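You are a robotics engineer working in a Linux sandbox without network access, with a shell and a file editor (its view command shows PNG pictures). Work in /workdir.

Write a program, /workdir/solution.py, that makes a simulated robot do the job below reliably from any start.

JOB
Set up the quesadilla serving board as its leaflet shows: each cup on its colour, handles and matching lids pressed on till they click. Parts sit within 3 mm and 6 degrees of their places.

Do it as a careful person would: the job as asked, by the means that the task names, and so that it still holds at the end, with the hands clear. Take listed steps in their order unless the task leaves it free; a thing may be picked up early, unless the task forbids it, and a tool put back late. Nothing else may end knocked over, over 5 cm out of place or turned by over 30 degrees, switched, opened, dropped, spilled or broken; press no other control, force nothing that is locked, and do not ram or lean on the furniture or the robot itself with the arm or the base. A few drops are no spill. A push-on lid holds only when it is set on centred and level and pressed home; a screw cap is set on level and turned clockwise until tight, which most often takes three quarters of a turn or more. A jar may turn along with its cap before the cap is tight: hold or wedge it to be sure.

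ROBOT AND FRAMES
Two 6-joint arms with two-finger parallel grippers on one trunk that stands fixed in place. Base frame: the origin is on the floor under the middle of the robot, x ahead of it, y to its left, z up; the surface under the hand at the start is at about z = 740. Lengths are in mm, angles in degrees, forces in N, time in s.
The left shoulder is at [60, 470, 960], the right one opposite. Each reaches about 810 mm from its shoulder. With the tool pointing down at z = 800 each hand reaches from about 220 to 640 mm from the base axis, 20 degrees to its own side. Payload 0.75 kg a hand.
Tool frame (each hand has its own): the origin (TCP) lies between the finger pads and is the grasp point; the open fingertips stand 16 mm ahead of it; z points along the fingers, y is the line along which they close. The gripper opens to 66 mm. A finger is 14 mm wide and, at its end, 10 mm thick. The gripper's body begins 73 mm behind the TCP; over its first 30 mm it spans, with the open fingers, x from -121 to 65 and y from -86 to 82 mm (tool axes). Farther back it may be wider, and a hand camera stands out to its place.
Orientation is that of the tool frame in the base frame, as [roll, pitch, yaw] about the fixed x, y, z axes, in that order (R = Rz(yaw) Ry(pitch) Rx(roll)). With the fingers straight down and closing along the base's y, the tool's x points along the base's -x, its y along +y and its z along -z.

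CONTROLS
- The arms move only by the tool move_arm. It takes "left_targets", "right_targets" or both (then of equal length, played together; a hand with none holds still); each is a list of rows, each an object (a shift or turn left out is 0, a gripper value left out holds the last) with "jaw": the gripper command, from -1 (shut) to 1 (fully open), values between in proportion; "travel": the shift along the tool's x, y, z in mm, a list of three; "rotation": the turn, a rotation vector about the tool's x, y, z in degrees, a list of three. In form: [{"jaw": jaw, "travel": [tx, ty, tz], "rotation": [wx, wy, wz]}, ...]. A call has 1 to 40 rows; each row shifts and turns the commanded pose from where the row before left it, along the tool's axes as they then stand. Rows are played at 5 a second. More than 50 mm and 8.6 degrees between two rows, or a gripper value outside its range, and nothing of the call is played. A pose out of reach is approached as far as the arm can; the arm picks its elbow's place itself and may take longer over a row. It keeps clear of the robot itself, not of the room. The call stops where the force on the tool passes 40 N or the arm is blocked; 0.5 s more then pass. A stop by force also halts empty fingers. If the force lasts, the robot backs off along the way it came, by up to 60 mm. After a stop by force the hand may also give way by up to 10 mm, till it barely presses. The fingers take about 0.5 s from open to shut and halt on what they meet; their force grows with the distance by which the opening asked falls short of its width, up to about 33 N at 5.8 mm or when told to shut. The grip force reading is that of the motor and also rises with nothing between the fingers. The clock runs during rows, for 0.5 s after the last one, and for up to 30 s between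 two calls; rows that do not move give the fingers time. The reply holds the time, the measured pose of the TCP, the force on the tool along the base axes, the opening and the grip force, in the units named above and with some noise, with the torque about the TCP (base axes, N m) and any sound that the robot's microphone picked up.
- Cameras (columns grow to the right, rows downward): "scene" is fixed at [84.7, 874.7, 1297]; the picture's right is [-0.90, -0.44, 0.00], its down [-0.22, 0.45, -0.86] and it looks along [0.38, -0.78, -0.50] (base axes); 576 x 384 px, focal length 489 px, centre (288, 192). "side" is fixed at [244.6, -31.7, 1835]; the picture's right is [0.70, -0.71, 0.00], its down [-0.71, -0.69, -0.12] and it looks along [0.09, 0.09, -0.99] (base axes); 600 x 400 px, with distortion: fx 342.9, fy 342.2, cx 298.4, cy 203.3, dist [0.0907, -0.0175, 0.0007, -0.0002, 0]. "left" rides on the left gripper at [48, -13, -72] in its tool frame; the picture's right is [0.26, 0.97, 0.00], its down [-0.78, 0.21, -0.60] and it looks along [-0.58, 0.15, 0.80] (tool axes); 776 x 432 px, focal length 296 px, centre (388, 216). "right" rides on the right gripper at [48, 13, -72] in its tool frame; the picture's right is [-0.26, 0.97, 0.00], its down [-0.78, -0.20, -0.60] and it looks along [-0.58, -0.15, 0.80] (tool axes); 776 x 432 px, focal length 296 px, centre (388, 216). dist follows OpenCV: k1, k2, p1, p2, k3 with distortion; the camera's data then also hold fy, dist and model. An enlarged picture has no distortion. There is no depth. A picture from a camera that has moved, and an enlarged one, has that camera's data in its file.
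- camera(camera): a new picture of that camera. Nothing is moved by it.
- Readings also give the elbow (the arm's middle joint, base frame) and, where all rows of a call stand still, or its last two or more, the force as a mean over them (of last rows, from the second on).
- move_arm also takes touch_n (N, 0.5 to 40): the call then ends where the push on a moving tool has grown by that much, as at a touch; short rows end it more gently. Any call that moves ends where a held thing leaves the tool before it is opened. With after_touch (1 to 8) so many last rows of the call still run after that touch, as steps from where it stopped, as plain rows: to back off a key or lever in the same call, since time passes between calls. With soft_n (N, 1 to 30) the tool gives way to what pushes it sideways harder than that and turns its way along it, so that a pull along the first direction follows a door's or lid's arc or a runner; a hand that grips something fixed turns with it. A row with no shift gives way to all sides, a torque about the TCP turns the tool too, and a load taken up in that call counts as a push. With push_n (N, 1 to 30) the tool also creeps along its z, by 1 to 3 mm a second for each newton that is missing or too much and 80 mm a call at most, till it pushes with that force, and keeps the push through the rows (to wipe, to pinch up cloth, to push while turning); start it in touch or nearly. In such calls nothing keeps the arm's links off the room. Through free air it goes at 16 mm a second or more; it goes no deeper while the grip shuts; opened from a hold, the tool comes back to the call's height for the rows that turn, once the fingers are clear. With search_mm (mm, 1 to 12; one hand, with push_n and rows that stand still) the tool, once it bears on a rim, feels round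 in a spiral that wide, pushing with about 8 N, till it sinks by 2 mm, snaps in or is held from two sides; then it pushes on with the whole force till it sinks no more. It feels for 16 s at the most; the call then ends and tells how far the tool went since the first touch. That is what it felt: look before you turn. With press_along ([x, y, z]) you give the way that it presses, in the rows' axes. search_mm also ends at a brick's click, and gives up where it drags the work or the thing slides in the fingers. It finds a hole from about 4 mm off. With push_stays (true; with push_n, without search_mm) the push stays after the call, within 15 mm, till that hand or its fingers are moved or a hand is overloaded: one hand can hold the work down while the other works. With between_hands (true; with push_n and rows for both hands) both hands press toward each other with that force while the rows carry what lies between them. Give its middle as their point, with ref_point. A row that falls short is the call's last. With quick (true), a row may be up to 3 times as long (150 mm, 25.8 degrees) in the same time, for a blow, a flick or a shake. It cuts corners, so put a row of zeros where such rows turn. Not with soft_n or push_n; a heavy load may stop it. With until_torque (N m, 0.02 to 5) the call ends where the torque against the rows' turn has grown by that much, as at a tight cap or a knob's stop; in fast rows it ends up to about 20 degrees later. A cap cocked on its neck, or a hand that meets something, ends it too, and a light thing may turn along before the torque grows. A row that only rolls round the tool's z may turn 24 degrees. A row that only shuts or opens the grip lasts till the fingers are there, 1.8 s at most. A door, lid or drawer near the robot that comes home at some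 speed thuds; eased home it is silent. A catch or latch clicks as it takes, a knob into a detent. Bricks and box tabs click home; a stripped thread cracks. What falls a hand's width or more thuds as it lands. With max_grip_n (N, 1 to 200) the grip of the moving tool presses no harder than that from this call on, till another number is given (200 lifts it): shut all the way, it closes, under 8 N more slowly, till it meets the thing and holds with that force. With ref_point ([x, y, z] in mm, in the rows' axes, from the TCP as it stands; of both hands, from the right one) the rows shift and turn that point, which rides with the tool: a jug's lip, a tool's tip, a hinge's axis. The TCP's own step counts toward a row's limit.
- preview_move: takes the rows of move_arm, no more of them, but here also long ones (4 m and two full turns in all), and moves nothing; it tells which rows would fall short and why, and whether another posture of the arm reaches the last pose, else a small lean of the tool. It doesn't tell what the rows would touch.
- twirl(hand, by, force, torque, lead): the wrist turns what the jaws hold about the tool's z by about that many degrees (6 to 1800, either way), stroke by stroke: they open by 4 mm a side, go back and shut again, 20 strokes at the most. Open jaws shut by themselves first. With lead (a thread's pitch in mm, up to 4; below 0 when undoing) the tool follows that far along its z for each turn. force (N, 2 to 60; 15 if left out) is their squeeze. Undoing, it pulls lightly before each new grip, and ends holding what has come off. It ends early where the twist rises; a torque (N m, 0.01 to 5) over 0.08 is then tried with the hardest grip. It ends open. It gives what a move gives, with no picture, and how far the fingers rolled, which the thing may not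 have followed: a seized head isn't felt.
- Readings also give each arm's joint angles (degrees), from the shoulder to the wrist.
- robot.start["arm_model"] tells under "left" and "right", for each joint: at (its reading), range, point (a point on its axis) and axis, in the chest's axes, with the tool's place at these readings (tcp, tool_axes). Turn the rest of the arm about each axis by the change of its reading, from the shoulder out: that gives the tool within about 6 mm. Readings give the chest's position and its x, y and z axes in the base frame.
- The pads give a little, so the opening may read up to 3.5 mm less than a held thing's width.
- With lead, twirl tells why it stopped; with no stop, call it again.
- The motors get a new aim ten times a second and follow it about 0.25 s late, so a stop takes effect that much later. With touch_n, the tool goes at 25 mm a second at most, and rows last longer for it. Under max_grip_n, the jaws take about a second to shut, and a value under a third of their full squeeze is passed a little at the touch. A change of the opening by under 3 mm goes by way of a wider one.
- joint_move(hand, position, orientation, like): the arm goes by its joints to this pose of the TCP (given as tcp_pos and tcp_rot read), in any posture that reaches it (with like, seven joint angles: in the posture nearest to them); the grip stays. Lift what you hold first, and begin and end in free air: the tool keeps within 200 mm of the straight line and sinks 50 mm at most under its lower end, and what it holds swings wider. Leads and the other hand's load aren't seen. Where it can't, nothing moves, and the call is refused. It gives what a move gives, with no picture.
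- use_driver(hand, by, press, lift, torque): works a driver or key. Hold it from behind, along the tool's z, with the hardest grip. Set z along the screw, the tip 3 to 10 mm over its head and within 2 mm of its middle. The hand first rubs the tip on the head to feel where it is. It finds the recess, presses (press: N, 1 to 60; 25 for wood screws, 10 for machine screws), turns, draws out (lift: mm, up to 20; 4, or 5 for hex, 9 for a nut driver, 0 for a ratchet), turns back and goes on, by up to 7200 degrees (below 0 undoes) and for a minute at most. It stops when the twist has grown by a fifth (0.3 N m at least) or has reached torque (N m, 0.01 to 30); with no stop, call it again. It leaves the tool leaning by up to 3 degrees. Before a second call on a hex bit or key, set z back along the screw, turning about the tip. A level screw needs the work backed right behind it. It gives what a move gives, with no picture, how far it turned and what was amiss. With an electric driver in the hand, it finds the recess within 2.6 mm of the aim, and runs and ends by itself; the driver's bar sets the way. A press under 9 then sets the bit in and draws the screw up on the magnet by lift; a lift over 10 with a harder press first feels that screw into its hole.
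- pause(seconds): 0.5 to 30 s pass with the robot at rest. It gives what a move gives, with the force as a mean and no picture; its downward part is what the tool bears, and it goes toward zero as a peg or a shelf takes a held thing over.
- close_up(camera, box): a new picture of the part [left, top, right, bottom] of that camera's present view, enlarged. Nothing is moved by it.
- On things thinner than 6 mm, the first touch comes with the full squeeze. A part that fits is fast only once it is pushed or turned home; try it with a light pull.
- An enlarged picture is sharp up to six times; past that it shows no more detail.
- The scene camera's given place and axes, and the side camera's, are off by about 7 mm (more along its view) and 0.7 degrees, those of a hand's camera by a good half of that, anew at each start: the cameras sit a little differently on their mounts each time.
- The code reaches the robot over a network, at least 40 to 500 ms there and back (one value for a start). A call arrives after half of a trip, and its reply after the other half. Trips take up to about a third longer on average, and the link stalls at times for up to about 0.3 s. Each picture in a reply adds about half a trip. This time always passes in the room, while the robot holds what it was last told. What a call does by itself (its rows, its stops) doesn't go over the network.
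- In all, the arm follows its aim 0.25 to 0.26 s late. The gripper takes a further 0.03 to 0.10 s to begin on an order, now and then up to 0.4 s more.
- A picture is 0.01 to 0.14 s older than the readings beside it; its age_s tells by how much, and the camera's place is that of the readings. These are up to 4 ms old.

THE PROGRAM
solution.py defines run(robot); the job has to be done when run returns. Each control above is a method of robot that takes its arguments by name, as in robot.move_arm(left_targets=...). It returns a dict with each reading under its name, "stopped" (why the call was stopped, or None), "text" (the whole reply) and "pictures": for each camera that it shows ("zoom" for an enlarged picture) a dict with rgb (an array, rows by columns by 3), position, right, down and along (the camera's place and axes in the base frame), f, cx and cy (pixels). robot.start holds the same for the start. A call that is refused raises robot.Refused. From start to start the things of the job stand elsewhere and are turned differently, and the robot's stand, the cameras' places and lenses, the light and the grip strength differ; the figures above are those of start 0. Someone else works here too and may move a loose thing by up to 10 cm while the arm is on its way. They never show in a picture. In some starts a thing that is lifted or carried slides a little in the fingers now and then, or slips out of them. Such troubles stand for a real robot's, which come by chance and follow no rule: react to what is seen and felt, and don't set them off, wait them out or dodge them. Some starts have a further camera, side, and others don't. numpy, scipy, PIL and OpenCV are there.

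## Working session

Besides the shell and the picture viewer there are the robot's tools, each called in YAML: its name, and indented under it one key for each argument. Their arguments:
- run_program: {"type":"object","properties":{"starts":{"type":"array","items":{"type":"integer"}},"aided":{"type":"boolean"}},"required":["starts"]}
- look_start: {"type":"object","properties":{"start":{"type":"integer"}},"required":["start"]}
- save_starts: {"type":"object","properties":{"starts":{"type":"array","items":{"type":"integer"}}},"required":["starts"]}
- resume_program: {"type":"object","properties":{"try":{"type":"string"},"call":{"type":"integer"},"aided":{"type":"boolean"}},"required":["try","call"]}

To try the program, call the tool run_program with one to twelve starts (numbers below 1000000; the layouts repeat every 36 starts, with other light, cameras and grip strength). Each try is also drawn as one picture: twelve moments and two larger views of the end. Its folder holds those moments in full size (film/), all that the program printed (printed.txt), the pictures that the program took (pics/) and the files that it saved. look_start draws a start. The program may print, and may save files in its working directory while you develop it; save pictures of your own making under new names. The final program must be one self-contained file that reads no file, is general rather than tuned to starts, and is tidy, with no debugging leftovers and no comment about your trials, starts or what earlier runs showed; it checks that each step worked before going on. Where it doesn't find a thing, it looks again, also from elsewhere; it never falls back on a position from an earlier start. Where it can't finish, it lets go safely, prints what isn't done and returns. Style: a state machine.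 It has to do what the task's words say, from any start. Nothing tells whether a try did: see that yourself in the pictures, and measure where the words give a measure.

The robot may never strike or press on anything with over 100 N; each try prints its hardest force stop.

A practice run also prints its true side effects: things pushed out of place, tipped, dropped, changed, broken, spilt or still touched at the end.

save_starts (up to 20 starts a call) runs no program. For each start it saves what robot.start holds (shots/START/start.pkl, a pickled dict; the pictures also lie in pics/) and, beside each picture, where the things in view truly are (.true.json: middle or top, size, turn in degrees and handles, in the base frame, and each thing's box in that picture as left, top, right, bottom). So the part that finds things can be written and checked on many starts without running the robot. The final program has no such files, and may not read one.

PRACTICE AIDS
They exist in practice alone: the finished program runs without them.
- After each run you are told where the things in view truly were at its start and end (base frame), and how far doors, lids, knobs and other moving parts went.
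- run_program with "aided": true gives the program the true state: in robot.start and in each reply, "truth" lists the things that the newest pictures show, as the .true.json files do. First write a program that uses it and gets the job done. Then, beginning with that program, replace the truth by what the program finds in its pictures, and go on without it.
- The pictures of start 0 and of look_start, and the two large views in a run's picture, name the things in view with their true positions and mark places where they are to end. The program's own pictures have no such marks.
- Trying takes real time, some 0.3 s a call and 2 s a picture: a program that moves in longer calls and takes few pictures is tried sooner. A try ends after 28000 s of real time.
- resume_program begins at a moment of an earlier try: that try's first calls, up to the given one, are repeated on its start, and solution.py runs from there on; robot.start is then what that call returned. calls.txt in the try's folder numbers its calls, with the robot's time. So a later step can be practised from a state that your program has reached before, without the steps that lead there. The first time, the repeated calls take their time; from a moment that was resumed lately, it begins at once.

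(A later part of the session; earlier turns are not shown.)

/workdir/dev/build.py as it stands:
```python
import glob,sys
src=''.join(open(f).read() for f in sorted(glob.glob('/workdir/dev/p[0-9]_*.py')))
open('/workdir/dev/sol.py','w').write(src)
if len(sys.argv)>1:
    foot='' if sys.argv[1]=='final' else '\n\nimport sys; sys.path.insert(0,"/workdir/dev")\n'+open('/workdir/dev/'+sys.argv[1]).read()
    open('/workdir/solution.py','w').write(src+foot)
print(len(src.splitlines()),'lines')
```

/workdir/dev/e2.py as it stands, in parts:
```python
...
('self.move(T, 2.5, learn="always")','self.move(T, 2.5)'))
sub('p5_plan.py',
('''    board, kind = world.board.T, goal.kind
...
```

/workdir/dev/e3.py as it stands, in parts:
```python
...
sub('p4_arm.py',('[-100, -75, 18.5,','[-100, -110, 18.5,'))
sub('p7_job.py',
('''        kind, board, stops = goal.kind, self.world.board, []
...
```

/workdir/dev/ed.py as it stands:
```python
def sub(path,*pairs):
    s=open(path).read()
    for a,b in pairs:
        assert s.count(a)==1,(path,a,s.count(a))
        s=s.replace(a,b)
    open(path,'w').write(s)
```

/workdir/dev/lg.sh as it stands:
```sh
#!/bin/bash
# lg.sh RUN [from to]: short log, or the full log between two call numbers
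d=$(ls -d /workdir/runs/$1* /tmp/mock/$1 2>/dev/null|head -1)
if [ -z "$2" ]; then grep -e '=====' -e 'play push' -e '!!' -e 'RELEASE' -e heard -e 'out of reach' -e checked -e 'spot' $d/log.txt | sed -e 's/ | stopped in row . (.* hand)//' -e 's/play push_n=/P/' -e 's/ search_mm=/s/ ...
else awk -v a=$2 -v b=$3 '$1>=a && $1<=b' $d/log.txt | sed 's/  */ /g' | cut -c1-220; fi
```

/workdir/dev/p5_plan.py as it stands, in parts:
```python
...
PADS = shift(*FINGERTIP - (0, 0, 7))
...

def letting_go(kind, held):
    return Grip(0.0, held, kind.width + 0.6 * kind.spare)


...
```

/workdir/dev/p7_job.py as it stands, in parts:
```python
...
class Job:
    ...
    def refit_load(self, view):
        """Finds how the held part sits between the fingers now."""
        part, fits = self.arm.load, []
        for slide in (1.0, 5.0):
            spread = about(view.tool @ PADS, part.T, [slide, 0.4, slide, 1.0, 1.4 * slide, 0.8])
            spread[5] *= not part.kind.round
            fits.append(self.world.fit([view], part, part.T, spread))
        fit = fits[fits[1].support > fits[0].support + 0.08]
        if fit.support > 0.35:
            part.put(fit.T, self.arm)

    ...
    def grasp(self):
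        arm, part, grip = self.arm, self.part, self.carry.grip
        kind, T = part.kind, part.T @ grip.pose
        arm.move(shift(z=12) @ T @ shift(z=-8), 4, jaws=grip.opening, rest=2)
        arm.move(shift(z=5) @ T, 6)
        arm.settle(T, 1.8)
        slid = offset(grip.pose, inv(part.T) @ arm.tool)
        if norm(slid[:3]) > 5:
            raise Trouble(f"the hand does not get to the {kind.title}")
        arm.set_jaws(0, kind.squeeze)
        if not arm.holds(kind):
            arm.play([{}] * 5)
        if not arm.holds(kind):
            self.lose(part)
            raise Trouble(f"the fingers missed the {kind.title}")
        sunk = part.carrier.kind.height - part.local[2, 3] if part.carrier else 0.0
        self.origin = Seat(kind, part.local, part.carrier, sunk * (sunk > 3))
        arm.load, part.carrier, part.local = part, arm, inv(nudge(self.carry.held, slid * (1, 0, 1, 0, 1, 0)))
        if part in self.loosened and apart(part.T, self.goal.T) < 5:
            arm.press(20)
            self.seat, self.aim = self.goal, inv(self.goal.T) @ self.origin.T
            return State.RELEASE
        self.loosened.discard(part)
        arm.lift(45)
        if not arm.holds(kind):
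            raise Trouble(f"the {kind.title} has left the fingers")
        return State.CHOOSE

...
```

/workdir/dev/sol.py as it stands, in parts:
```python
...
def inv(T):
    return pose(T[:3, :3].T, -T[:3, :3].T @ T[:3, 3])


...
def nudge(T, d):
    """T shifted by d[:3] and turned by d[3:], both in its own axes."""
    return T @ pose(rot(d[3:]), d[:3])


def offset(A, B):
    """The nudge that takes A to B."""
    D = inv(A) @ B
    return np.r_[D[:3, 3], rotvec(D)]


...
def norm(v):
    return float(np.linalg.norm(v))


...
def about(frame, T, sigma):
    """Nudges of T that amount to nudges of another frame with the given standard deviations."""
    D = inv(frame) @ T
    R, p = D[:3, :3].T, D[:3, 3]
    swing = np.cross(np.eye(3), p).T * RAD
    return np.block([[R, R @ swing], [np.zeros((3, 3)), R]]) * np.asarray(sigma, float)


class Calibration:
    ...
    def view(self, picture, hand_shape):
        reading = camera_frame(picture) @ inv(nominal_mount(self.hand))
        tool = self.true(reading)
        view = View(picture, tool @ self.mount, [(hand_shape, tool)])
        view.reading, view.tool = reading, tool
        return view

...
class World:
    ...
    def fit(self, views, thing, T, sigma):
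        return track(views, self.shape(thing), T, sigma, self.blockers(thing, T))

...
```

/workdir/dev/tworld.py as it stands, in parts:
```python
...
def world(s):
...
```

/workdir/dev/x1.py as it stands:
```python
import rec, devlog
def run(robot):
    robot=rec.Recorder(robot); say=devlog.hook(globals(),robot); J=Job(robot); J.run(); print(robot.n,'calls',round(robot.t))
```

```bash
cd /workdir/dev; grep -n "===== quesadilla" /tmp/mock/5_0/log.txt | head; a=$(grep "===== quesadilla" /tmp/mock/5_0/log.txt | head -1 | cut -d' ' -f1); bash lg.sh 5_0 $a $((a+62)) | cut -c1-160; grep mock /tmp/m5.txt
```

```text
780:578 ===== quesadilla from [549.9 386.2 742.5] to [-10.5   0.0]  left cost 1.3 lean 0 open 25
823:607 ===== quesadilla from [550.8 283.6 742.1] to [-39.5   0.0]  left cost 1.3 lean 0 open 25
880:643 ===== quesadilla from [262.9 160.9 739.6] to [-97.5   0.0]  left cost 1.3 lean 0 open 25
923:673 ===== quesadilla from [396.6 171.2 764.3] to [-97.5   0.0]  left cost 2.6 lean 0 open 25
967:701 ===== quesadilla from [394.8 170.4 764.3] to [-97.5   0.0]  left cost 2.6 lean 0 open 25
1010:728 ===== quesadilla from [608.0 196.5 739.8] to [-68.5   0.0]  left cost 3.5 lean 16 open 25
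1025:740 ===== quesadilla from [607.6 197.1 740.6] to [-68.5   0.0]  left cost 3.5 lean 16 open 25
578 fit 202 board sup 0.81 seen 437 share 0.68 d [-0.1 -0.3 -0.0 -0.0 0.0 0.0] at [398.3 77.3 764.0]
578 fit 203 spoon sup 0.87 seen 102 share 0.80 d [-0.0 0.2 -0.0 -0.0 -0.3 0.4] at [337.2 -28.7 749.9]
578 checked spoon [-0.0 0.2 -0.0 -0.0 -0.3 0.4] ok
578 ===== quesadilla from [549.9 386.2 742.5] to [-10.5 0.0] left cost 1.3 lean 0 open 25
579 move l 14 [553.2 386.3 865.5] err [-0.4 1.9 0.3] 0.1 Fz 0 op 66.0 
580 fit 204 quesadilla sup 0.74 seen 157 share 0.80 d [ 0.2 0.2 0.9 -0.1 -0.0 -0.0] at [550.1 386.4 742.9]
581 move l 3 [553.4 386.5 827.9] err [-0.6 0.7 -1.1] 0.1 Fz 0 op 66.0 
582 fit 205 quesadilla sup 0.79 seen 155 share 0.81 d [ 0.1 0.2 1.1 -0.0 -0.0 0.1] at [550.2 386.6 743.1]
582 -- GRASP
583 move l 3 [553.5 386.6 816.1] err [ 0.3 -0.4 0.2] 0.3 Fz 0 op 25.0 
584 move l 3 [553.5 386.6 801.1] err [ 1.0 -1.1 2.7] 0.3 Fz 0 op 25.0 
585 move l 4 [553.5 386.6 796.1] err [ 0.3 -0.3 0.8] 0.4 Fz 0 op 25.0 
586 play max_grip_n=15 [553.8 386.3 796.8] op 13.8 grip 0 F [0 0 0] 
587 move l 3 [553.8 386.3 804.8] err [-1.6 0.2 -3.0] 0.2 Fz 0 op 13.8 
588 move l 5 [553.8 386.3 841.8] err [ 0.1 0.4 -2.5] 0.2 Fz 0 op 13.8 
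588 -- ALIGN
589 move l 17 [401.7 87.8 895.9] err [ 2.3 0.0 -1.5] 0.3 Fz 0 op 13.8 
590 fit 206 quesadilla sup 0.87 seen 101 share 0.51 d [-0.2 -0.1 0.4 -0.3 0.1 -0.2] at [400.3 87.5 841.0]
590 fit 207 quesadilla sup 0.87 seen 103 share 0.52 d [-0.5 -0.1 0.7 -0.2 0.1 -0.1] at [400.1 87.5 841.4]
590 fit 208 board sup 0.86 seen 374 share 0.54 d [-0.2 -0.2 0.0 -0.0 0.0 -0.0] at [398.1 77.5 764.0]
591 move l 5 [401.6 87.9 862.5] err [-1.2 0.4 -1.6] 0.2 Fz 0 op 13.8 
592 fit 209 quesadilla sup 0.79 seen 104 share 0.53 d [-0.0 0.1 0.2 0.0 0.0 0.0] at [396.6 88.4 807.7]
592 fit 210 quesadilla sup 0.74 seen 108 share 0.55 d [ 0.8 1.3 -0.7 1.3 0.7 0.0] at [397.3 89.7 806.9]
592 fit 211 board sup 0.87 seen 319 share 0.44 d [ 0.0 0.0 0.1 -0.0 0.0 -0.0] at [398.1 77.5 764.1]
593 move l 2 [401.6 87.8 857.3] err [-0.4 -0.3 0.6] 0.1 Fz 0 op 13.8 
593 -- INSERT
594 move l 2 [401.6 87.8 854.3] err [ 0.8 -1.7 1.3] 0.4 Fz 0 op 13.8 
595 move l 1 [401.6 87.8 854.3] err [-0.9 0.4 -1.2] 0.2 Fz 0 op 13.8 
596 move l 6 [401.6 87.8 830.3] err [-1.6 1.1 -0.9] 0.2 Fz 0 op 13.8 
597 fit 212 quesadilla sup 0.67 seen 104 share 0.53 d [ 0.2 0.5 -0.0 0.6 -0.1 0.1] at [396.4 89.7 776.2]
597 fit 213 quesadilla sup 0.67 seen 106 share 0.54 d [ 1.1 1.7 -1.2 1.7 -0.2 0.0] at [397.3 90.8 775.0]
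597 fit 214 board sup 0.83 seen 242 share 0.34 d [-0.0 0.0 0.0 -0.0 0.0 -0.0] at [398.1 77.5 764.0]
598 move l 4 [401.6 87.8 821.3] err [ 1.1 -1.1 0.2] 0.2 Fz 0 op 13.8 
599 move l 2 [401.6 87.8 818.3] err [ 0.5 -1.2 1.4] 0.4 Fz 0 op 13.8 
600 move l 1 [401.6 87.8 818.3] err [ 0.6 0.3 -0.8] 0.3 Fz 0 op 13.8 
600 -- RELEASE height 0.2 off [0.6 0.0]
601 play max_grip_n=200.0 [401.9 87.9 817.5] op 21.0 grip 0 F [0 0 0] 
602 move l 3 [401.9 87.9 825.5] err [-0.0 3.0 -1.4] 0.2 Fz 0 op 21.0 
603 move l 4 [401.9 87.9 849.5] err [-1.5 1.4 -1.8] 0.5 Fz 0 op 21.0 
604 move l 3 [401.8 88.5 887.5] err [ 1.4 -2.4 1.0] 0.3 Fz 0 op 66.0 
604 -- CHECK
605 fit 215 board sup 0.82 seen 434 share 0.60 d [ 0.1 -0.0 0.1 -0.0 0.1 0.0] at [398.1 77.4 764.1]
606 move l 5 [427.1 100.8 896.5] err [ 1.5 -1.2 0.9] 0.2 Fz 0 op 66.0 
607 fit 216 board sup 0.76 seen 473 share 0.61 d [ 0.1 -0.0 0.1 -0.0 0.1 -0.0] at [398.0 77.3 764.1]
607 fit 217 quesadilla sup 0.96 seen 264 share 0.67 d [-0.2 -0.6 -0.1 0.0 -0.0 0.1] at [397.7 87.1 764.1]
607 checked quesadilla [-0.2 -0.6 -0.1 0.0 -0.0 0.1] ok
607 ===== quesadilla from [550.8 283.6 742.1] to [-39.5 0.0] left cost 1.3 lean 0 open 25
608 move l 9 [554.1 283.6 865.1] err [1.5 0.2 3.6] 0.5 Fz 0 op 66.0 
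609 fit 218 quesadilla sup 0.74 seen 152 share 0.77 d [-0.5 1.0 0.5 -0.1 0.0 -0.2] at [550.4 284.6 742.5]
610 move l 3 [553.7 284.7 827.5] err [ 0.1 -0.3 0.1] 0.1 Fz 0 op 66.0 
611 fit 219 quesadilla sup 0.78 seen 154 share 0.80 d [-0.0 0.0 0.9 -0.0 0.0 0.0] at [550.4 284.7 742.9]
611 -- GRASP
612 move l 3 [553.7 284.7 815.9] err [-0.3 -1.0 -0.8] 0.4 Fz 0 op 25.0 
613 move l 3 [553.7 284.7 800.9] err [ 1.1 -0.6 1.7] 0.3 Fz 0 op 25.0 
614 move l 3 [553.7 284.7 795.9] err [ 2.5 -0.7 2.7] 0.7 Fz 0 op 25.0 
615 move l 2 [553.7 284.7 795.9] err [0.4 0.2 0.3] 0.4 Fz 0 op 25.0 
616 play max_grip_n=15 [555.6 284.0 797.7] op 13.8 grip 0 F [0 0 0] 
617 move l 3 [555.6 284.0 805.7] err [ 0.9 -0.4 1.8] 0.8 Fz 0 op 13.8 
618 move l 5 [555.6 284.0 842.7] err [-1.4 1.1 -1.7] 0.3 Fz 0 op 13.8 
618 -- ALIGN
619 move l 13 [401.1 116.8 895.6] err [-0.6 0.2 0.2] 0.6 Fz 0 op 13.8 
620 fit 220 quesadilla sup 0.67 seen 101 share 0.52 d [-1.2 2.5 -1.4 2.8 0.9 0.1] at [396.1 119.2 841.0]
620 fit 221 quesadilla sup 0.66 seen 104 share 0.53 d [-0.8 2.3 -2.4 2.3 1.8 -0.1] at [396.5 119.0 840.0]
620 fit 222 board sup 0.80 seen 365 share 0.47 d [-0.2 -0.0 0.1 0.0 0.0 0.0] at [398.0 77.5 764.1]
621 move l 4 [401.4 117.2 863.9] err [-3.2 1.8 -3.5] 0.3 Fz 0 op 13.8 
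622 fit 223 quesadilla sup 0.78 seen 104 share 0.53 d [-0.1 1.3 -0.7 1.4 0.0 0.6] at [394.0 120.2 804.9]
622 fit 224 quesadilla sup 0.80 seen 104 share 0.53 d [ 0.4 1.3 -1.6 1.3 -1.6 0.5] at [394.5 120.2 804.0]
622 fit 225 board sup 0.80 seen 313 share 0.40 d [-0.0 -0.0 -0.0 -0.0 0.0 -0.0] at [398.0 77.5 764.0]
623 move l 3 [401.5 117.3 859.4] err [-2.2 1.4 -3.3] 0.4 Fz 0 op 13.8 
623 -- INSERT
624 move l 2 [401.5 117.3 856.4] err [ 0.1 -0.1 0.3] 0.1 Fz 0 op 13.8 
625 move l 7 [401.5 117.3 832.4] err [-0.2 0.3 -0.8] 0.3 Fz 0 op 13.8 
626 fit 226 quesadilla sup 0.79 seen 102 share 0.52 d [ 0.2 0.3 -0.4 0.2 -0.2 0.3] at [397.3 117.7 775.8]
626 fit 227 quesadilla sup 0.80 seen 105 share 0.53 d [ 0.7 0.3 -1.0 0.2 -1.4 0.2] at [397.8 117.8 775.2]
626 fit 228 board sup 0.82 seen 249 share 0.32 d [ 0.0 0.0 0.0 0.0 0.0 -0.0] at [398.0 77.5 764.0]
627 move l 4 [401.5 117.2 823.9] err [ 0.3 -0.7 0.7] 0.2 Fz 0 op 13.8 
628 move l 2 [401.5 117.2 820.9] err [ 1.6 -2.1 2.2] 0.3 Fz 0 op 13.8 
629 move l 2 [401.5 117.2 820.9] err [-0.5 -0.4 -0.7] 0.2 Fz 0 op 13.8 
629 -- RELEASE height 0.3 off [-0.6 -0.5]
630 play max_grip_n=200.0 [400.7 117.2 820.2] op 21.0 grip 0 F [0 0 0] 
631 move l 3 [400.7 117.2 828.2] err [-0.6 1.7 -2.6] 0.5 Fz 0 op 21.0 
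632 move l 4 [400.7 117.2 852.2] err [ 0.0 -0.9 -1.2] 0.4 Fz 0 op 21.0 
633 move l 3 [400.0 121.1 890.1] err [ 2.1 -1.5 1.9] 0.3 Fz 0 op 66.0 
633 -- CHECK
634 fit 229 board sup 0.71 seen 458 share 0.57 d [ 0.0 -0.0 0.0 -0.0 0.0 0.0] at [398.0 77.5 764.0]
635 move l 6 [426.6 129.8 896.5] err [ 2.3 -1.8 3.7] 0.6 Fz 0 op 66.0 
636 fit 230 board sup 0.71 seen 446 share 0.55 d [ 0.0 -0.0 0.1 -0.0 -0.0 0.0] at [397.9 77.4 764.1]
636 fit 231 quesadilla sup 0.97 seen 277 share 0.67 d [-2.0 -4.3 -0.0 0.2 0.0 -1.0] at [395.4 112.6 764.1]
636 checked quesadilla [-2.0 -4.3 -0.0 0.2 -0.0 -1.0] NOT OK
636 !! CHOOSE: no way found to bring a quesadilla to its place
636 -- RECOVER
637 !! CHOOSE: no way found to bring a quesadilla to its place
637 -- RECOVER
638 !! CHOOSE: no way found to bring a quesadilla to its place
638 -- RECOVER
639 !! CHOOSE: no way found to bring a quesadilla to its place
639 -- RECOVER
640 !! CHOOSE: no way found to bring a quesadilla to its place
640 -- RECOVER
   mock 628 HIT divider by held quesadilla
   mock 631 HIT quesadilla by left hand
   mock 665 HIT divider by held quesadilla
```

```bash
cd /workdir/dev; python - <<'EOF'
from ed import sub
sub('p7_job.py',
('''        part, fits = self.arm.load, []
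        for slide in (1.0, 5.0):
            spread = about(view.tool @ PADS, part.T, [slide, 0.4, slide, 1.0, 1.4 * slide, 0.8])
            spread[5] *= not part.kind.round
            fits.append(self.world.fit([view], part, part.T, spread))
''','''        part, fits = self.arm.load, []
        T = view.tool @ clamped(self.carry.held, inv(part.local))
        for slide in (1.0, 5.0):
            spread = about(view.tool @ PADS, T, [slide, 0.4, slide, 0.8, 1.4 * slide, 0.8])
            spread[5] *= not part.kind.round
            fits.append(self.world.fit([view], part, T, spread))
'''),
('''        slid = offset(grip.pose, inv(part.T) @ arm.tool)
        if norm(slid[:3]) > 5:
''','''        slid = offset(grip.pose, inv(part.T) @ arm.tool)
        if norm(slid[:3]) > 5:
'''),
('''inv(nudge(self.carry.held, slid * (1, 0, 1, 0, 1, 0)))''','''clamped(self.carry.held, nudge(self.carry.held, slid))'''))
sub('p5_plan.py',
('''def letting_go(''','''def clamped(held, G):
    """A part's pose in the hand for a grip G. From the planned grip it can only slide in the plane of the pads."""
    return inv(nudge(held, offset(held, G) * (1, 0, 1, 0, 1, 0)))


def letting_go('''))
EOF
python build.py x1.py; (OMP_NUM_THREADS=1 nohup python mock.py 5 pics=True > /tmp/m5.txt 2>&1 &)
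```

```text
1734 lines
```

run_program:
  starts: [5]

```text
start 5: the program ran to its end; ended at 1494 s after 835 calls; force stops 0; side effects: none; picture: runs/017_start5/film.png
truly, at the start (base frame, mm): serving board middle [398.0, 77.0, 757.0], turned -89.0 degrees; divider middle [425.0, 416.0, 769.0], turned -86.0 degrees; divider middle [428.0, 386.0, 769.0], turned -86.0 degrees; divider middle [430.0, 356.0, 769.0], turned -86.0 degrees; divider middle [432.0, 326.0, 769.0], turned -86.0 degrees; divider middle [434.0, 296.0, 769.0], turned -86.0 degrees; dip spoon middle [346.0, 400.0, 786.0], turned -86.0 degrees; dip spoon middle [350.0, 350.0, 786.0], turned -86.0 degrees; dip spoon middle [354.0, 300.0, 786.0], turned -86.0 degrees; toasted quesadilla middle [550.0, 386.0, 770.0], turned -90.0 degrees; toasted quesadilla middle [608.0, 196.0, 766.0], turned 35.0 degrees; toasted quesadilla middle [263.0, 160.0, 766.0], turned 3.0 degrees; toasted quesadilla middle [550.0, 284.0, 770.0], turned -90.0 degrees; salsa cup middle [414.0, -264.0, 757.0], turned 56.0 degrees; sour cream cup middle [553.0, -56.0, 757.0], turned 97.0 degrees; guacamole cup middle [350.0, -178.0, 757.0], turned 66.0 degrees
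truly, at the end (base frame, mm): serving board middle [397.0, 78.0, 757.0], turned -89.0 degrees; divider middle [398.0, 74.0, 775.0], turned -89.0 degrees; divider middle [398.0, 102.0, 775.0], turned -89.0 degrees; divider middle [397.0, 132.0, 775.0], turned -89.0 degrees; divider middle [396.0, 160.0, 775.0], turned -89.0 degrees; divider middle [396.0, 190.0, 775.0], turned -89.0 degrees; dip spoon middle [495.0, -17.0, 768.0], turned 146.0 degrees; dip spoon middle [399.0, -28.0, 790.0], turned -89.0 degrees; dip spoon middle [462.0, -26.0, 790.0], turned 91.0 degrees; toasted quesadilla middle [395.0, 87.0, 790.0], turned -89.0 degrees; toasted quesadilla middle [394.0, 174.0, 790.0], turned 91.0 degrees; toasted quesadilla middle [395.0, 146.0, 790.0], turned 92.0 degrees; toasted quesadilla middle [396.0, 117.0, 790.0], turned -88.0 degrees; salsa cup middle [336.0, 24.0, 772.0], turned 148.0 degrees; sour cream cup middle [398.0, 23.0, 772.0], turned 81.0 degrees; guacamole cup middle [462.0, 24.0, 772.0], turned -8.0 degrees
132 INSERT: the divider does not go down into its place
433 INSERT: the spoon does not go down into its place
450 INSERT: the spoon does not go down into its place
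476 A spoon has not stayed where it was put.
834 Not done: a spoon is not in its place.
835 835 calls 1276
```

View /workdir/runs/017_start5/film.png

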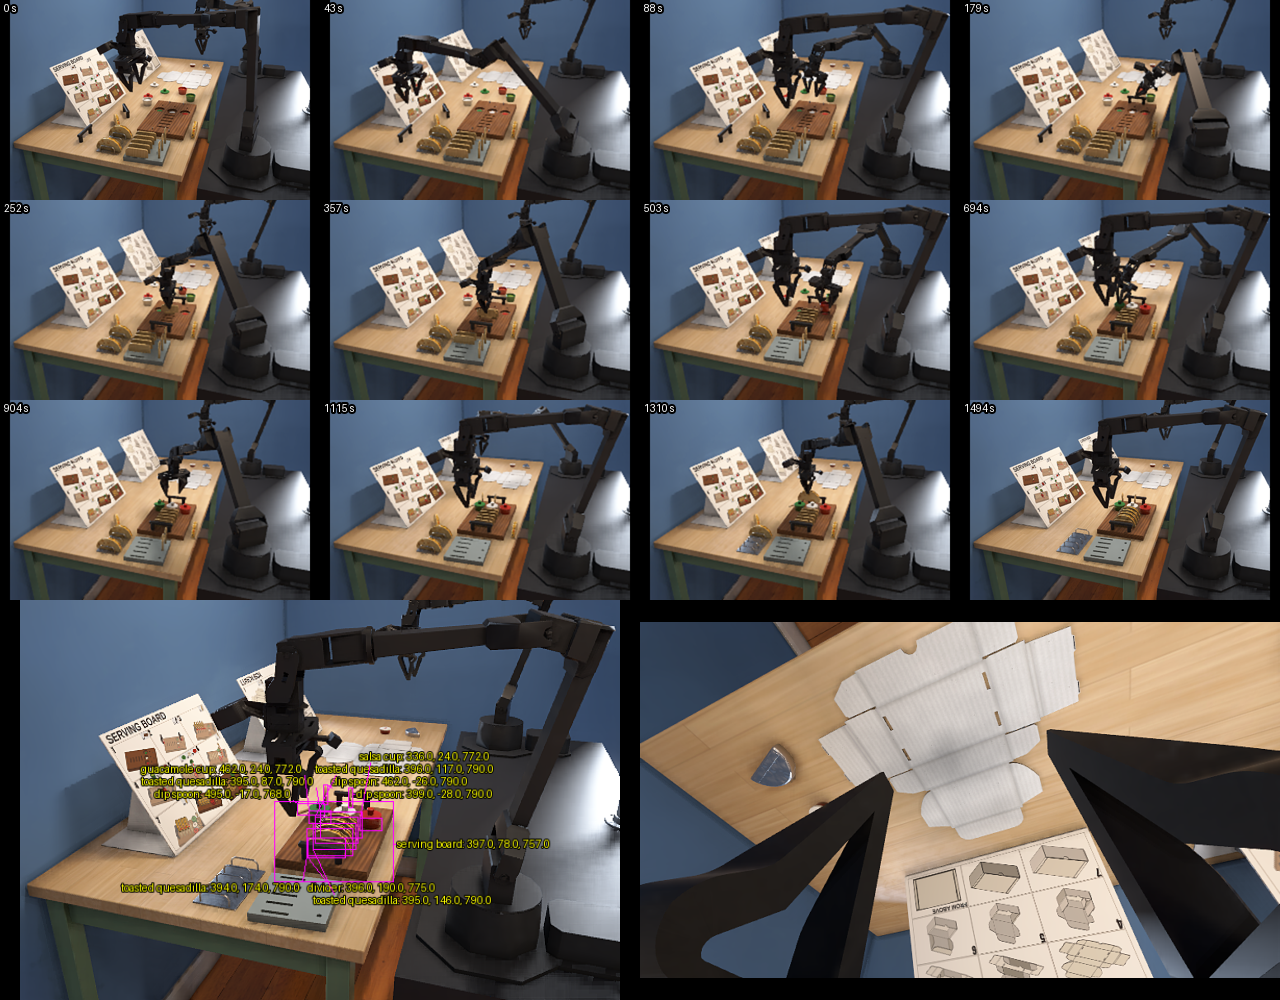

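```bash
cd /workdir/dev; bash lg.sh 017 | cut -c1-150; tail -n 12 /tmp/m5.txt
```

```text
52 spot rack 0.79(424,358,-85) 0.79(424,358,-85) 0.42(402,333,-174) 0.25(289,348,93) 0.19(289,370,90)
52 spot handle 0.88(615,85,128) 0.71(685,334,91) 0.64(685,335,90) 0.64(684,335,90) 0.48(606,96,128) 0.36(631,65,128) 0.27(592,114,130)
52 spot red cup 0.57(414,-263,0) 0.41(414,-263,0) 0.40(414,-263,0) 0.31(574,-141,0) 0.29(574,-141,0) 0.24(574,-142,0) 0.17(720,-77,0)
52 spot white cup 0.74(556,-53,0) 0.39(604,-326,0) 0.24(752,-14,0) 0.23(714,101,0) 0.14(318,-436,0) 0.14(476,-426,0) 0.14(756,252,0)
52 spot green cup 0.77(349,-176,0) 0.44(349,-177,0) 0.28(513,-244,0) 0.25(513,-243,0) 0.23(510,-244,0) 0.22(511,-247,0) 0.22(510,-244,0)
52 spot red lid 0.76(585,-147,0) 0.64(585,-147,0) 0.63(585,-147,0) 0.60(585,-147,0) 0.53(585,-147,0) 0.21(759,-107,0)
52 spot white lid 0.92(609,-335,0) 0.27(376,-382,0) 0.21(326,-444,0) 0.20(419,-382,0) 0.19(755,265,0) 0.19(469,-444,0) 0.13(563,-459,0)
52 spot green lid 0.81(515,-244,0) 0.64(515,-244,0) 0.59(515,-244,0) 0.58(515,-244,0) 0.52(515,-244,0)
52 spot quesadilla 0.74(546,391,0) 0.68(607,200,126) 0.58(549,289,3) 0.51(516,389,4) 0.51(260,161,93) 0.46(542,290,3) 0.38(556,390,179)
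59 spot quesadilla 0.68(260,164,93) 0.51(261,161,93) 0.42(259,180,98) 0.35(260,123,83) 0.25(254,205,104) 0.18(237,-51,87) 0.18(243,226,117)
59 ===== handle from [615.1 85.1 739.6] to [143.0 0.0] left cost 4.5 lean 40 open 32
78 P14s3.0 [400.4 -63.9 804.6] op 12.9 F [-2.8 6.9 -1.2] went [0.0, 0.0, -0.9] | heard: snap: sank
78 -- RELEASE height -0.2 off [1.3 0.1]
83 checked handle [ 0.4 -0.1 0.2 -0.0 -0.0 0.4] ok
83 ===== handle from [685.0 334.8 740.0] to [-143.0 0.0] left cost 8.2 lean 32 open 46
103 P14s3.0 [397.9 222.2 802.2] op 12.9 F [-0.9 0.5 5.0] went [-1.0, 0.3, -1.3] | heard: snap: sank
103 -- RELEASE height -0.1 off [-1.4 -0.1]
108 checked handle [-0.7 0.0 0.0 0.0 0.0 0.1] ok
108 ===== divider from [418.9 418.3 746.3] to [4.0 0.0] left cost 0.0 lean 0 open 18
131 P3 [401.3 74.5 805.7] op 4.9 F [ 3.7 -5.2 4.6] 
132 P7s3.0 [395.6 74.3 800.6] op 4.9 F [0.0 0.5 4.3] went [-5.8, -0.2, -5.6]: sank
132 !! INSERT: the divider does not go down into its place
145 P3 [401.3 75.6 793.4] op 4.9 F [-2.4 1.2 7.0] 
145 -- RELEASE height -0.2 off [-0.4 0.3]
150 checked divider [-0.5 0.2 -0.6 -0.0 0.0 0.1] ok
150 ===== divider from [422.2 388.1 746.5] to [-25.0 0.0] left cost 0.0 lean 0 open 18
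171 P3 [399.9 104.0 796.0] op 5.0 F [-6.1 5.3 8.1] 
171 -- RELEASE height -0.6 off [-0.1 0.0]
176 checked divider [-0.8 -0.2 -1.3 -0.0 0.0 0.0] ok
176 ===== divider from [424.5 357.9 746.3] to [-54.0 0.0] left cost 0.0 lean 0 open 18
196 P3 [399.7 133.8 805.0] op 5.0 F [-2.5 1.1 5.3] 
197 P7s3.0 [399.8 135.6 793.4] op 5.0 F [-13.1 7.7 10.9] went [0.2, 1.6, -1.5]
197 -- RELEASE height -3.4 off [-0.4 1.5]
202 checked divider [-1.1 0.5 -1.5 -0.0 0.0 0.1] ok
202 ===== divider from [427.1 328.5 746.2] to [-83.0 0.0] left cost 0.0 lean 0 open 18
222 P3 [397.8 163.1 804.9] op 4.8 F [-3.6 2.5 5.1] 
223 P7s3.0 [397.2 163.4 794.8] op 4.8 F [-1.3 1.3 2.3] went [-0.4, 0.0, -10.3]: sank
223 -- RELEASE height -2.1 off [-1.3 0.2]
228 checked divider [-0.8 -0.2 -1.7 0.0 0.0 0.0] ok
228 ===== divider from [429.9 298.6 746.0] to [-112.0 0.0] left cost 0.0 lean 0 open 18
248 P3 [400.2 191.6 808.5] op 5.2 F [-3.5 3.1 6.0] 
249 P7s3.0 [397.2 193.6 796.4] op 5.2 F [-1.4 1.8 4.4] went [-2.9, 2.4, -12.4]: sank
249 -- RELEASE height -1.8 off [-0.5 0.6]
254 checked divider [-0.6 0.4 -1.3 0.0 -0.0 -0.2] ok
254 ===== red cup from [ 414.5 -263.2 738.8] to [ 54.0 -63.0] right cost 0.2 lean 8 open 66
278 -- RELEASE height -0.0 off [-0.2 -0.6]
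283 checked red cup [ 1.2 -0.4 -0.5 -0.4 0.2 150.0] ok
283 ===== white cup from [556.7 -53.1 739.5] to [54.0 0.0] right cost 1.6 lean 24 open 66
302 -- RELEASE height 0.5 off [-0.0 -0.3]
307 checked white cup [ 0.7 -0.5 0.6 0.0 -0.3 120.0] ok
307 ===== green cup from [ 349.1 -176.2 738.8] to [54.0 63.0] right cost 1.5 lean 24 open 66
327 -- RELEASE height 1.7 off [ 0.1 -0.6]
332 checked green cup [ 0.4 -0.2 -1.0 -0.8 1.0 135.0] ok
332 ===== red lid from [ 585.3 -147.8 738.5] to [ 54.0 -63.0] right cost 0.9 lean 16 open 34
350 P14s3.0 [334.8 29.1 811.6] op 16.4 F [-2.0 -4.9 1.8] went [0.0, -0.4, -1.1] | heard: snap: sank
350 -- RELEASE height -0.0 off [2.0 1.3]
355 checked red lid [ -0.6 0.8 0.4 0.0 0.0 180.0] ok
355 ===== white lid from [ 609.4 -335.2 739.8] to [54.0 0.0] right cost 0.8 lean 16 open 34
375 P14s3.0 [398.8 28.9 813.4] op 16.1 F [1.6 3.5 5.2] went [1.0, 0.6, -1.2] | heard: snap: sank
375 -- RELEASE height 1.3 off [0.9 1.4]
380 checked white lid [ -0.2 0.4 0.6 0.0 0.0 150.0] ok
380 ===== green lid from [ 515.3 -244.9 738.5] to [54.0 63.0] right cost 1.5 lean 24 open 34
400 P14s3.0 [461.4 27.7 811.9] op 16.4 F [-2.1 -1.1 2.6] went [0.5, 0.0, -1.2] | heard: snap: sank
400 -- RELEASE height -1.4 off [2.2 1.7]
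405 checked green lid [ 0.2 0.4 -0.1 -0.0 -0.0 135.0] ok
405 ===== spoon from [337.8 401.4 744.7] to [105.0 63.0] left cost 2.3 lean 32 open 21
432 P3 [462.6 -14.5 817.2] op 6.6 F [-7.4 8.6 5.1] 
433 P7s3.0 [464.5 -17.5 811.5] op 6.6 F [-4.6 4.1 -0.8] went [1.6, -2.9, -5.8]: sank
433 !! INSERT: the spoon does not go down into its place
449 P3 [460.4 -9.3 808.9] op 6.8 F [-5.7 -1.7 5.5] 
450 P7s3.5 [460.5 -12.3 803.2] op 6.8 F [-0.1 -1.2 -0.4] went [0.3, -3.1, -5.7] | heard: pop: sank
450 !! INSERT: the spoon does not go down into its place
466 P3 [462.5 -7.8 802.5] op 6.8 F [-2.2 1.7 5.3] 
467 P7s4.0 [463.6 -8.0 797.2] op 6.8 F [0.0 0.5 2.1] went [0.8, -0.1, -5.1]: sank
467 -- RELEASE height 3.0 off [ 2.0 -1.3]
476 !! A spoon has not stayed where it was put.
476 checked spoon LOST NOT OK
480 spot spoon 
480 ===== handle from [401.0 -63.0 763.9] to [143.0 0.0] right cost 0.0 lean 0 open 32
491 play max_grip_n=200 [402.2 -63.1 806.9] op 13.2 F [2.5 3.6 3.8] heard: pop
492 P20 [402.8 -62.4 806.4] op 13.3 F [-10.1 -11.4 21.4] 
492 -- RELEASE height -0.9 off [0.8 1.1]
497 checked handle [ 0.5 -0.2 0.3 -0.0 -0.0 0.1] ok
497 ===== white lid from [397.0 26.1 784.6] to [54.0 0.0] left cost 0.2 lean 8 open 34
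511 P20 [403.9 21.1 811.4] op 16.2 F [-3.6 6.1 22.4] 
511 -- RELEASE height 0.7 off [ 5.8 -4.2]
516 checked white lid [ 1.2 -0.2 0.7 0.0 0.0 150.0] ok
516 ===== green lid from [461.4 27.6 783.6] to [54.0 63.0] left cost 0.5 lean 16 open 34
528 P20 [468.4 21.4 813.3] op 16.2 F [-10.0 9.2 21.0] heard: snap
528 -- RELEASE height -0.4 off [ 7.5 -5.9]
533 checked green lid [ 0.6 0.0 0.3 -0.0 -0.0 135.0] ok
533 ===== spoon from [346.8 300.4 744.6] to [105.0 63.0] left cost 2.4 lean 24 open 21
553 P3 [461.8 -19.1 800.0] op 6.7 F [-0.2 1.3 8.1] 
553 -- RELEASE height -2.9 off [ 0.1 -0.8]
562 checked spoon [-0.2 0.4 0.3 0.5 0.7 -0.7] ok
562 ===== spoon from [343.2 351.7 744.6] to [105.0 0.0] left cost 1.1 lean 16 open 21
583 P3 [399.7 -25.6 804.5] op 6.8 F [ 0.7 -0.5 8.6] 
583 -- RELEASE height -0.8 off [ 0.3 -2.1]
592 checked spoon [ 0.0 0.1 -0.2 0.8 -0.0 -1.1] ok
596 spot spoon 
600 spot spoon 
604 spot spoon 
608 spot spoon 
612 spot spoon 
616 spot spoon 
620 spot spoon 
624 spot spoon 
631 spot spoon 
635 spot spoon 
639 spot spoon 
643 spot spoon 
647 spot spoon 
651 spot spoon 
655 spot spoon 
659 spot spoon 
663 spot spoon 
667 spot spoon 
671 spot spoon 
675 spot spoon 
679 spot spoon 
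683 spot spoon 
690 spot spoon 
694 spot spoon 
698 spot spoon 
702 spot spoon 
706 spot spoon 
710 spot spoon 
710 ===== quesadilla from [546.8 391.1 740.7] to [-10.5 0.0] left cost 0.8 lean 0 open 25
733 -- RELEASE height 0.2 off [ 0.8 -0.5]
740 checked quesadilla [-1.8 -0.7 -0.3 0.4 0.0 0.4] ok
740 ===== quesadilla from [549.5 289.4 743.0] to [-39.5 0.0] left cost 0.4 lean 0 open 25
760 -- RELEASE height 1.9 off [0.2 0.1]
767 checked quesadilla [-0.6 0.1 -0.1 0.3 0.0 1.0] ok
767 ===== quesadilla from [260.8 164.4 743.4] to [-68.5 0.0] left cost 1.0 lean 0 open 25
789 -- RELEASE height 1.3 off [ 0.3 -0.6]
796 checked quesadilla [-0.7 -0.1 -0.3 0.3 0.0 0.6] ok
796 ===== quesadilla from [607.3 200.3 740.8] to [-97.5 0.0] left cost 2.3 lean 16 open 25
819 -- RELEASE height 0.0 off [ 1.3 -0.4]
826 checked quesadilla [-0.2 -0.6 -0.1 -0.0 0.0 0.3] ok
830 checked spoon [ 0.1 0.0 -0.2 0.7 -0.1 -1.8] ok
830 checked spoon [-0.3 0.7 0.3 1.1 0.5 -0.8] ok
834 checked quesadilla [-0.6 -0.1 -0.0 0.6 0.0 0.1] ok
834 checked quesadilla [-1.2 0.0 -0.3 0.5 0.0 0.5] ok
834 checked quesadilla [-0.7 -0.1 -0.2 -0.1 -0.0 1.0] ok
834 checked quesadilla [-2.1 -1.2 -0.3 0.0 -0.0 0.5] ok
834 !! Not done: a spoon is not in its place.
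835 !! 835 calls 1276
   mock 387 HIT white lid by right hand
387 GRASP: the hand does not get to the white lid
403 GRASP: the fingers missed the white lid
start 5 {} DONE 677 calls 226s
```

```bash
cd /workdir/dev; bash lg.sh 017 405 476 | cut -c1-170
```

```text
405 fit 141 board sup 0.65 seen 228 share 0.41 d [-0.2 0.6 0.7 -0.0 0.0 -0.0] at [396.1 79.4 764.7]
405 fit 142 green lid sup 0.81 seen 77 share 0.77 d [ 0.6 -0.4 -0.1 0.0 0.0 0.0] at [460.9 26.9 784.0]
405 checked green lid [ 0.2 0.4 -0.1 -0.0 -0.0 135.0] ok
405 ===== spoon from [337.8 401.4 744.7] to [105.0 63.0] left cost 2.3 lean 32 open 21
406 move r 1 [447.3 11.5 881.8] err [-0.4 -0.5 0.4] 0.2 Fz -2.9 op 65.9 
408 move r 17 [ 340.0 -500.0 1030.0] err [-2.5 2.0 -1.7] 0.2 Fz -3.6 op 65.9 
409 move l 1 [ 338.9 501.7 1037.5] err [-0.1 1.4 4.0] 0.6 Fz -3.6 op 65.7 
411 move l 19 [334.5 435.1 859.1] err [1.3 1.1 1.9] 0.5 Fz 2.6 op 65.7 
412 fit 143 rack sup 0.77 seen 181 share 0.44 d [ 3.1 -0.4 0.6 0.1 -0.1 -0.2] at [422.0 356.1 740.6]
413 move l 3 [336.1 415.7 825.5] err [ 1.4 -1.4 0.1] 0.7 Fz 3.0 op 65.7 
414 fit 144 rack sup 0.81 seen 150 share 0.43 d [-1.3 0.0 0.7 0.1 0.0 -0.1] at [422.0 357.4 740.7]
414 -- GRASP
415 move l 3 [336.6 411.8 815.2] err [-0.2 0.5 0.6] 0.9 Fz 2.5 op 21.0 
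416 move l 3 [337.0 407.5 801.4] err [ 0.4 -0.2 0.2] 0.7 Fz 4.4 op 21.0 
417 move l 3 [337.0 407.5 796.4] err [3.3 1.3 1.5] 1.2 Fz 2.3 op 21.0 
418 move l 3 [337.0 407.5 796.4] err [1.1 0.1 0.1] 0.8 Fz 1.7 op 21.0 
419 play max_grip_n=200 [338.7 407.5 797.8] op 6.5 grip 23.7 F [-1.7 0.4 1.2] 
420 move l 3 [338.7 407.5 805.8] err [-0.0 -0.0 -3.2] 0.6 Fz -4.8 op 6.5 
421 move l 5 [338.7 407.5 842.8] err [-4.9 -0.1 -3.0] 0.4 Fz -4.6 op 6.5 
421 -- ALIGN
422 move l 20 [461.7 -16.3 888.8] err [-5.2 -0.8 -5.9] 0.4 Fz 1.6 op 6.5 
423 fit 145 spoon sup 0.65 seen 43 share 0.47 d [-0.1 -0.6 1.0 -1.2 0.4 0.3] at [457.1 -24.6 832.2]
423 fit 146 spoon sup 0.65 seen 42 share 0.46 d [ 0.6 0.1 4.0 -0.1 0.0 -0.1] at [456.5 -24.0 835.1]
423 fit 147 board sup 0.82 seen 52 share 0.09 d [-0.1 -1.0 -0.6 0.1 0.1 0.3] at [395.2 79.4 763.4]
424 move l 8 [461.7 -16.1 825.4] err [-1.5 -0.0 -1.0] 0.4 Fz 1.7 op 6.5 
425 fit 148 spoon sup 0.47 seen 39 share 0.41 d [-0.3 -0.5 0.5 -0.5 0.5 0.8] at [459.8 -23.5 774.0]
425 fit 149 spoon sup 0.60 seen 47 share 0.65 d [-14.3 -0.4 5.2 0.1 12.7 0.3] at [460.2 -37.5 778.5]
425 fit 150 board sup 0.80 seen 76 share 0.14 d [ 0.1 0.2 -0.2 0.1 0.1 -0.0] at [395.3 79.3 763.8]
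426 move l 21 [460.9 -12.6 819.2] err [-0.1 0.3 0.9] 0.4 Fz -0.5 op 6.5 
426 -- INSERT
427 move l 2 [460.9 -12.6 816.2] err [ 1.0 -1.5 2.1] 0.4 Fz 0.9 op 6.6 
428 move l 2 [460.9 -12.6 816.2] err [ 0.8 -1.7 1.6] 0.8 Fz 8.3 op 6.6 
429 move l 2 [460.9 -12.6 816.2] err [-0.1 1.0 1.5] 0.2 Fz 4.3 op 6.6 
430 move l 1 [460.9 -12.6 816.2] err [-0.0 1.0 1.5] 0.2 Fz 3.1 op 6.6 
431 move l 6 [460.9 -12.6 809.7] err [ 1.3 -1.4 7.4] 0.9 Fz 7.9 op 6.5 
432 play push_n=3 [462.6 -14.5 817.2] op 6.6 grip 24.0 F [-7.4 8.6 5.1] 
433 play push_n=7 search_mm=3.0 [464.5 -17.5 811.5] op 6.6 grip 24.0 F [-4.6 4.1 -0.8] the left went: [1.6, -2.9, -5.8] | stopped in row 3 (left hand): sank
433 !! INSERT: the spoon does not go down into its place
433 -- RECOVER
435 move l 3 [464.3 -17.5 819.7] err [ 0.3 -1.5 8.4] 0.7 Fz -1.9 op 6.8 
436 move l 5 [464.3 -17.5 851.7] err [-0.2 3.5 3.0] 0.5 Fz -4.1 op 6.8 
436 -- ALIGN
437 move l 2 [464.1 -14.0 897.3] err [-0.3 3.0 4.5] 0.6 Fz -1.8 op 6.8 
439 move l 4 [460.9 -12.6 886.3] err [-1.0 0.1 -5.0] 0.6 Fz 1.4 op 6.8 
440 fit 151 spoon sup 0.35 seen 45 share 0.57 d [ 0.2 0.1 -0.4 0.4 -0.6 0.1] at [460.1 -22.7 831.2]
440 fit 152 spoon sup 0.54 seen 54 share 0.82 d [-1.3 -0.2 2.4 0.3 -4.8 0.9] at [460.5 -24.2 834.0]
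440 fit 153 board sup 0.72 seen 118 share 0.20 d [-0.4 0.7 -0.3 0.1 0.0 -0.1] at [396.1 79.7 763.7]
441 move l 8 [461.5 -7.1 820.6] err [ 1.4 -7.1 20.7] 1.7 Fz 4.9 op 6.8 
442 fit 154 spoon sup 0.50 seen 55 share 0.83 d [-0.1 -0.5 0.1 0.3 0.1 1.0] at [464.9 -32.2 795.9]
442 fit 155 spoon sup 0.53 seen 53 share 0.82 d [-0.3 -0.4 0.6 0.4 0.4 1.0] at [464.8 -32.3 796.4]
442 fit 156 board sup 0.82 seen 81 share 0.14 d [ 0.4 0.2 -0.2 0.1 0.0 -0.0] at [396.3 79.3 763.8]
443 move l 9 [461.5 -7.5 815.6] err [ 1.0 -9.1 21.9] 2.3 Fz 11.3 op 6.8 
443 -- INSERT
444 move l 11 [461.5 -7.5 812.6] err [-1.5 -2.5 -0.9] 1.7 Fz 8.2 op 6.8 
445 move l 4 [461.5 -7.5 811.3] err [-2.1 -2.6 -0.3] 1.6 Fz 5.3 op 6.8 
446 move l 4 [461.5 -7.5 810.7] err [-1.6 -2.2 0.1] 1.5 Fz 6.9 op 6.8 
447 move l 3 [461.5 -7.5 810.5] err [-2.0 -2.1 -1.2] 1.6 Fz 5.6 op 6.8 
448 move l 6 [461.5 -7.5 806.1] err [-1.5 -2.0 2.5] 1.7 Fz 5.7 op 6.8 
449 play push_n=3 [460.4 -9.3 808.9] op 6.8 grip 23.9 F [-5.7 -1.7 5.5] 
450 play push_n=7 search_mm=3.5 [460.5 -12.3 803.2] op 6.8 grip 24.0 F [-0.1 -1.2 -0.4] the left went: [0.3, -3.1, -5.7] | heard: pop | stopped in row 3 (left hand): sank
450 !! INSERT: the spoon does not go down into its place
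450 -- RECOVER
452 move l 3 [460.6 -12.4 811.3] err [ 0.4 1.1 -3.5] 0.5 Fz -2.9 op 6.8 
453 move l 5 [460.6 -12.4 843.3] err [ 0.4 0.9 -3.2] 0.5 Fz -4.1 op 6.8 
453 -- ALIGN
454 move l 2 [461.0 -11.5 893.6] err [-0.1 0.3 -3.5] 0.2 Fz -3.3 op 6.8 
456 move l 4 [461.5 -7.5 882.6] err [1.6 0.0 3.4] 0.3 Fz 1.1 op 6.8 
457 fit 157 spoon sup 0.31 seen 60 share 0.88 d [-1.7 -0.5 1.8 -1.4 2.3 -0.6] at [464.5 -25.1 841.7]
457 fit 158 spoon sup 0.39 seen 59 share 0.71 d [ 7.2 0.6 -12.1 1.0 -14.1 -0.2] at [463.5 -16.3 827.8]
457 fit 159 board sup 0.73 seen 92 share 0.16 d [-0.8 -0.0 -0.2 0.1 0.0 -0.1] at [396.3 80.1 763.8]
458 move l 9 [461.4 -6.8 820.5] err [ 0.4 2.0 -1.7] 0.4 Fz 2.4 op 6.8 
459 fit 160 spoon sup 0.40 seen 61 share 0.86 d [-1.6 -1.1 2.1 -1.9 2.3 -0.4] at [463.6 -22.5 775.1]
459 fit 161 spoon sup 0.27 seen 50 share 0.61 d [ 8.3 0.4 -12.1 0.8 -14.2 -0.1] at [462.1 -12.7 760.8]
459 fit 162 board sup 0.75 seen 98 share 0.17 d [ 0.3 0.0 -0.1 0.1 0.0 -0.0] at [396.3 79.7 763.9]
460 move l 6 [462.0 -7.4 814.4] err [-1.2 -0.5 -0.3] 0.4 Fz 2.2 op 6.8 
460 -- INSERT
461 move l 2 [462.0 -7.4 811.4] err [-0.9 -0.8 2.6] 0.4 Fz 4.0 op 6.8 
462 move l 2 [462.0 -7.4 811.4] err [-0.7 -1.0 2.4] 0.4 Fz 4.3 op 6.8 
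463 move l 2 [462.0 -7.4 811.4] err [-0.1 -1.2 2.0] 0.4 Fz 4.4 op 6.8 
464 move l 1 [462.0 -7.4 811.4] err [-0.1 -1.3 1.7] 0.3 Fz 4.7 op 6.8 
465 move l 6 [462.0 -7.4 804.9] err [ 0.5 -0.5 -2.3] 0.9 Fz 5.2 op 6.8 
466 play push_n=3 [462.5 -7.8 802.5] op 6.8 grip 24.3 F [-2.2 1.7 5.3] 
467 play push_n=7 search_mm=4.0 [463.6 -8.0 797.2] op 6.8 grip 24.3 F [0.0 0.5 2.1] the left went: [0.8, -0.1, -5.1] | stopped in row 3 (left hand): sank
467 -- RELEASE height 3.0 off [ 2.0 -1.3]
468 play max_grip_n=200.0 [463.4 -7.8 797.4] op 15.8 grip 0.2 F [-3.9 3.2 -1.7] 
469 move l 3 [463.4 -7.8 805.4] err [-1.9 3.0 -6.5] 1.3 Fz -3.0 op 15.8 
470 move l 4 [463.4 -7.8 829.4] err [ 1.7 -1.5 -2.6] 0.4 Fz -3.2 op 15.8 
471 move l 3 [463.8 10.9 863.8] err [ 1.8 -2.1 -1.9] 0.4 Fz -2.1 op 65.4 
471 -- CHECK
472 fit 163 board sup 0.48 seen 404 share 0.69 d [-0.3 0.7 1.1 0.0 0.2 0.1] at [397.0 80.1 765.1]
473 move l 1 [465.6 8.7 863.5] err [-0.3 -0.1 0.1] 0.1 Fz -2.9 op 65.4 
475 move l 31 [448.5 -18.7 884.5] err [-0.6 -0.2 -2.3] 0.4 Fz 0.1 op 65.4 
476 fit 164 board sup 0.56 seen 102 share 0.18 d [-0.0 -0.1 -0.2 0.0 0.0 -0.2] at [396.9 80.1 763.8]
476 fit 165 spoon sup 0.34 seen 133 share 0.80 d [-0.0 -0.1 -0.2 3.1 -2.7 -0.5] at [462.7 -23.3 749.6]
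476 !! A spoon has not stayed where it was put.
476 checked spoon LOST NOT OK
476 -- SEARCH
```

```bash
cd /workdir/dev; cat mo.py; python mo.py /workdir/runs/017_start5/dbg 145,146,148,149,152,155 2 1
```

```text
import sys,cv2,dbg
d=sys.argv[1]; ids=[int(x) for x in sys.argv[2].split(',')]; cols=int(sys.argv[3]) if len(sys.argv)>3 else 2; s=float(sys.argv[4]) if len(sys.argv)>4 else 1
dbg.grid([cv2.imread(f'{d}/dbg/{i:03d}.jpg') for i in ids],cols,s=s)[ WARN:0@0.019] global loadsave.cpp:275 findDecoder imread_('/workdir/runs/017_start5/dbg/dbg/145.jpg'): can't open/read file: check file path/integrity
[ WARN:0@0.019] global loadsave.cpp:275 findDecoder imread_('/workdir/runs/017_start5/dbg/dbg/146.jpg'): can't open/read file: check file path/integrity
[ WARN:0@0.019] global loadsave.cpp:275 findDecoder imread_('/workdir/runs/017_start5/dbg/dbg/148.jpg'): can't open/read file: check file path/integrity
[ WARN:0@0.019] global loadsave.cpp:275 findDecoder imread_('/workdir/runs/017_start5/dbg/dbg/149.jpg'): can't open/read file: check file path/integrity
[ WARN:0@0.019] global loadsave.cpp:275 findDecoder imread_('/workdir/runs/017_start5/dbg/dbg/152.jpg'): can't open/read file: check file path/integrity
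[ WARN:0@0.019] global loadsave.cpp:275 findDecoder imread_('/workdir/runs/017_start5/dbg/dbg/155.jpg'): can't open/read file: check file path/integrity
Traceback (most recent call last):
  File "/workdir/dev/mo.py", line 3, in <module>
    dbg.grid([cv2.imread(f'{d}/dbg/{i:03d}.jpg') for i in ids],cols,s=s)
    ~~~~~~~~^^^^^^^^^^^^^^^^^^^^^^^^^^^^^^^^^^^^^^^^^^^^^^^^^^^^^^^^^^^^
  File "/workdir/dev/dbg.py", line 10, in grid
    h=max(i.shape[0] for i in ims); w=max(i.shape[1] for i in ims)
  File "/workdir/dev/dbg.py", line 10, in <genexpr>
    h=max(i.shape[0] for i in ims); w=max(i.shape[1] for i in ims)
          ^^^^^^^
AttributeError: 'NoneType' object has no attribute 'shape'
```

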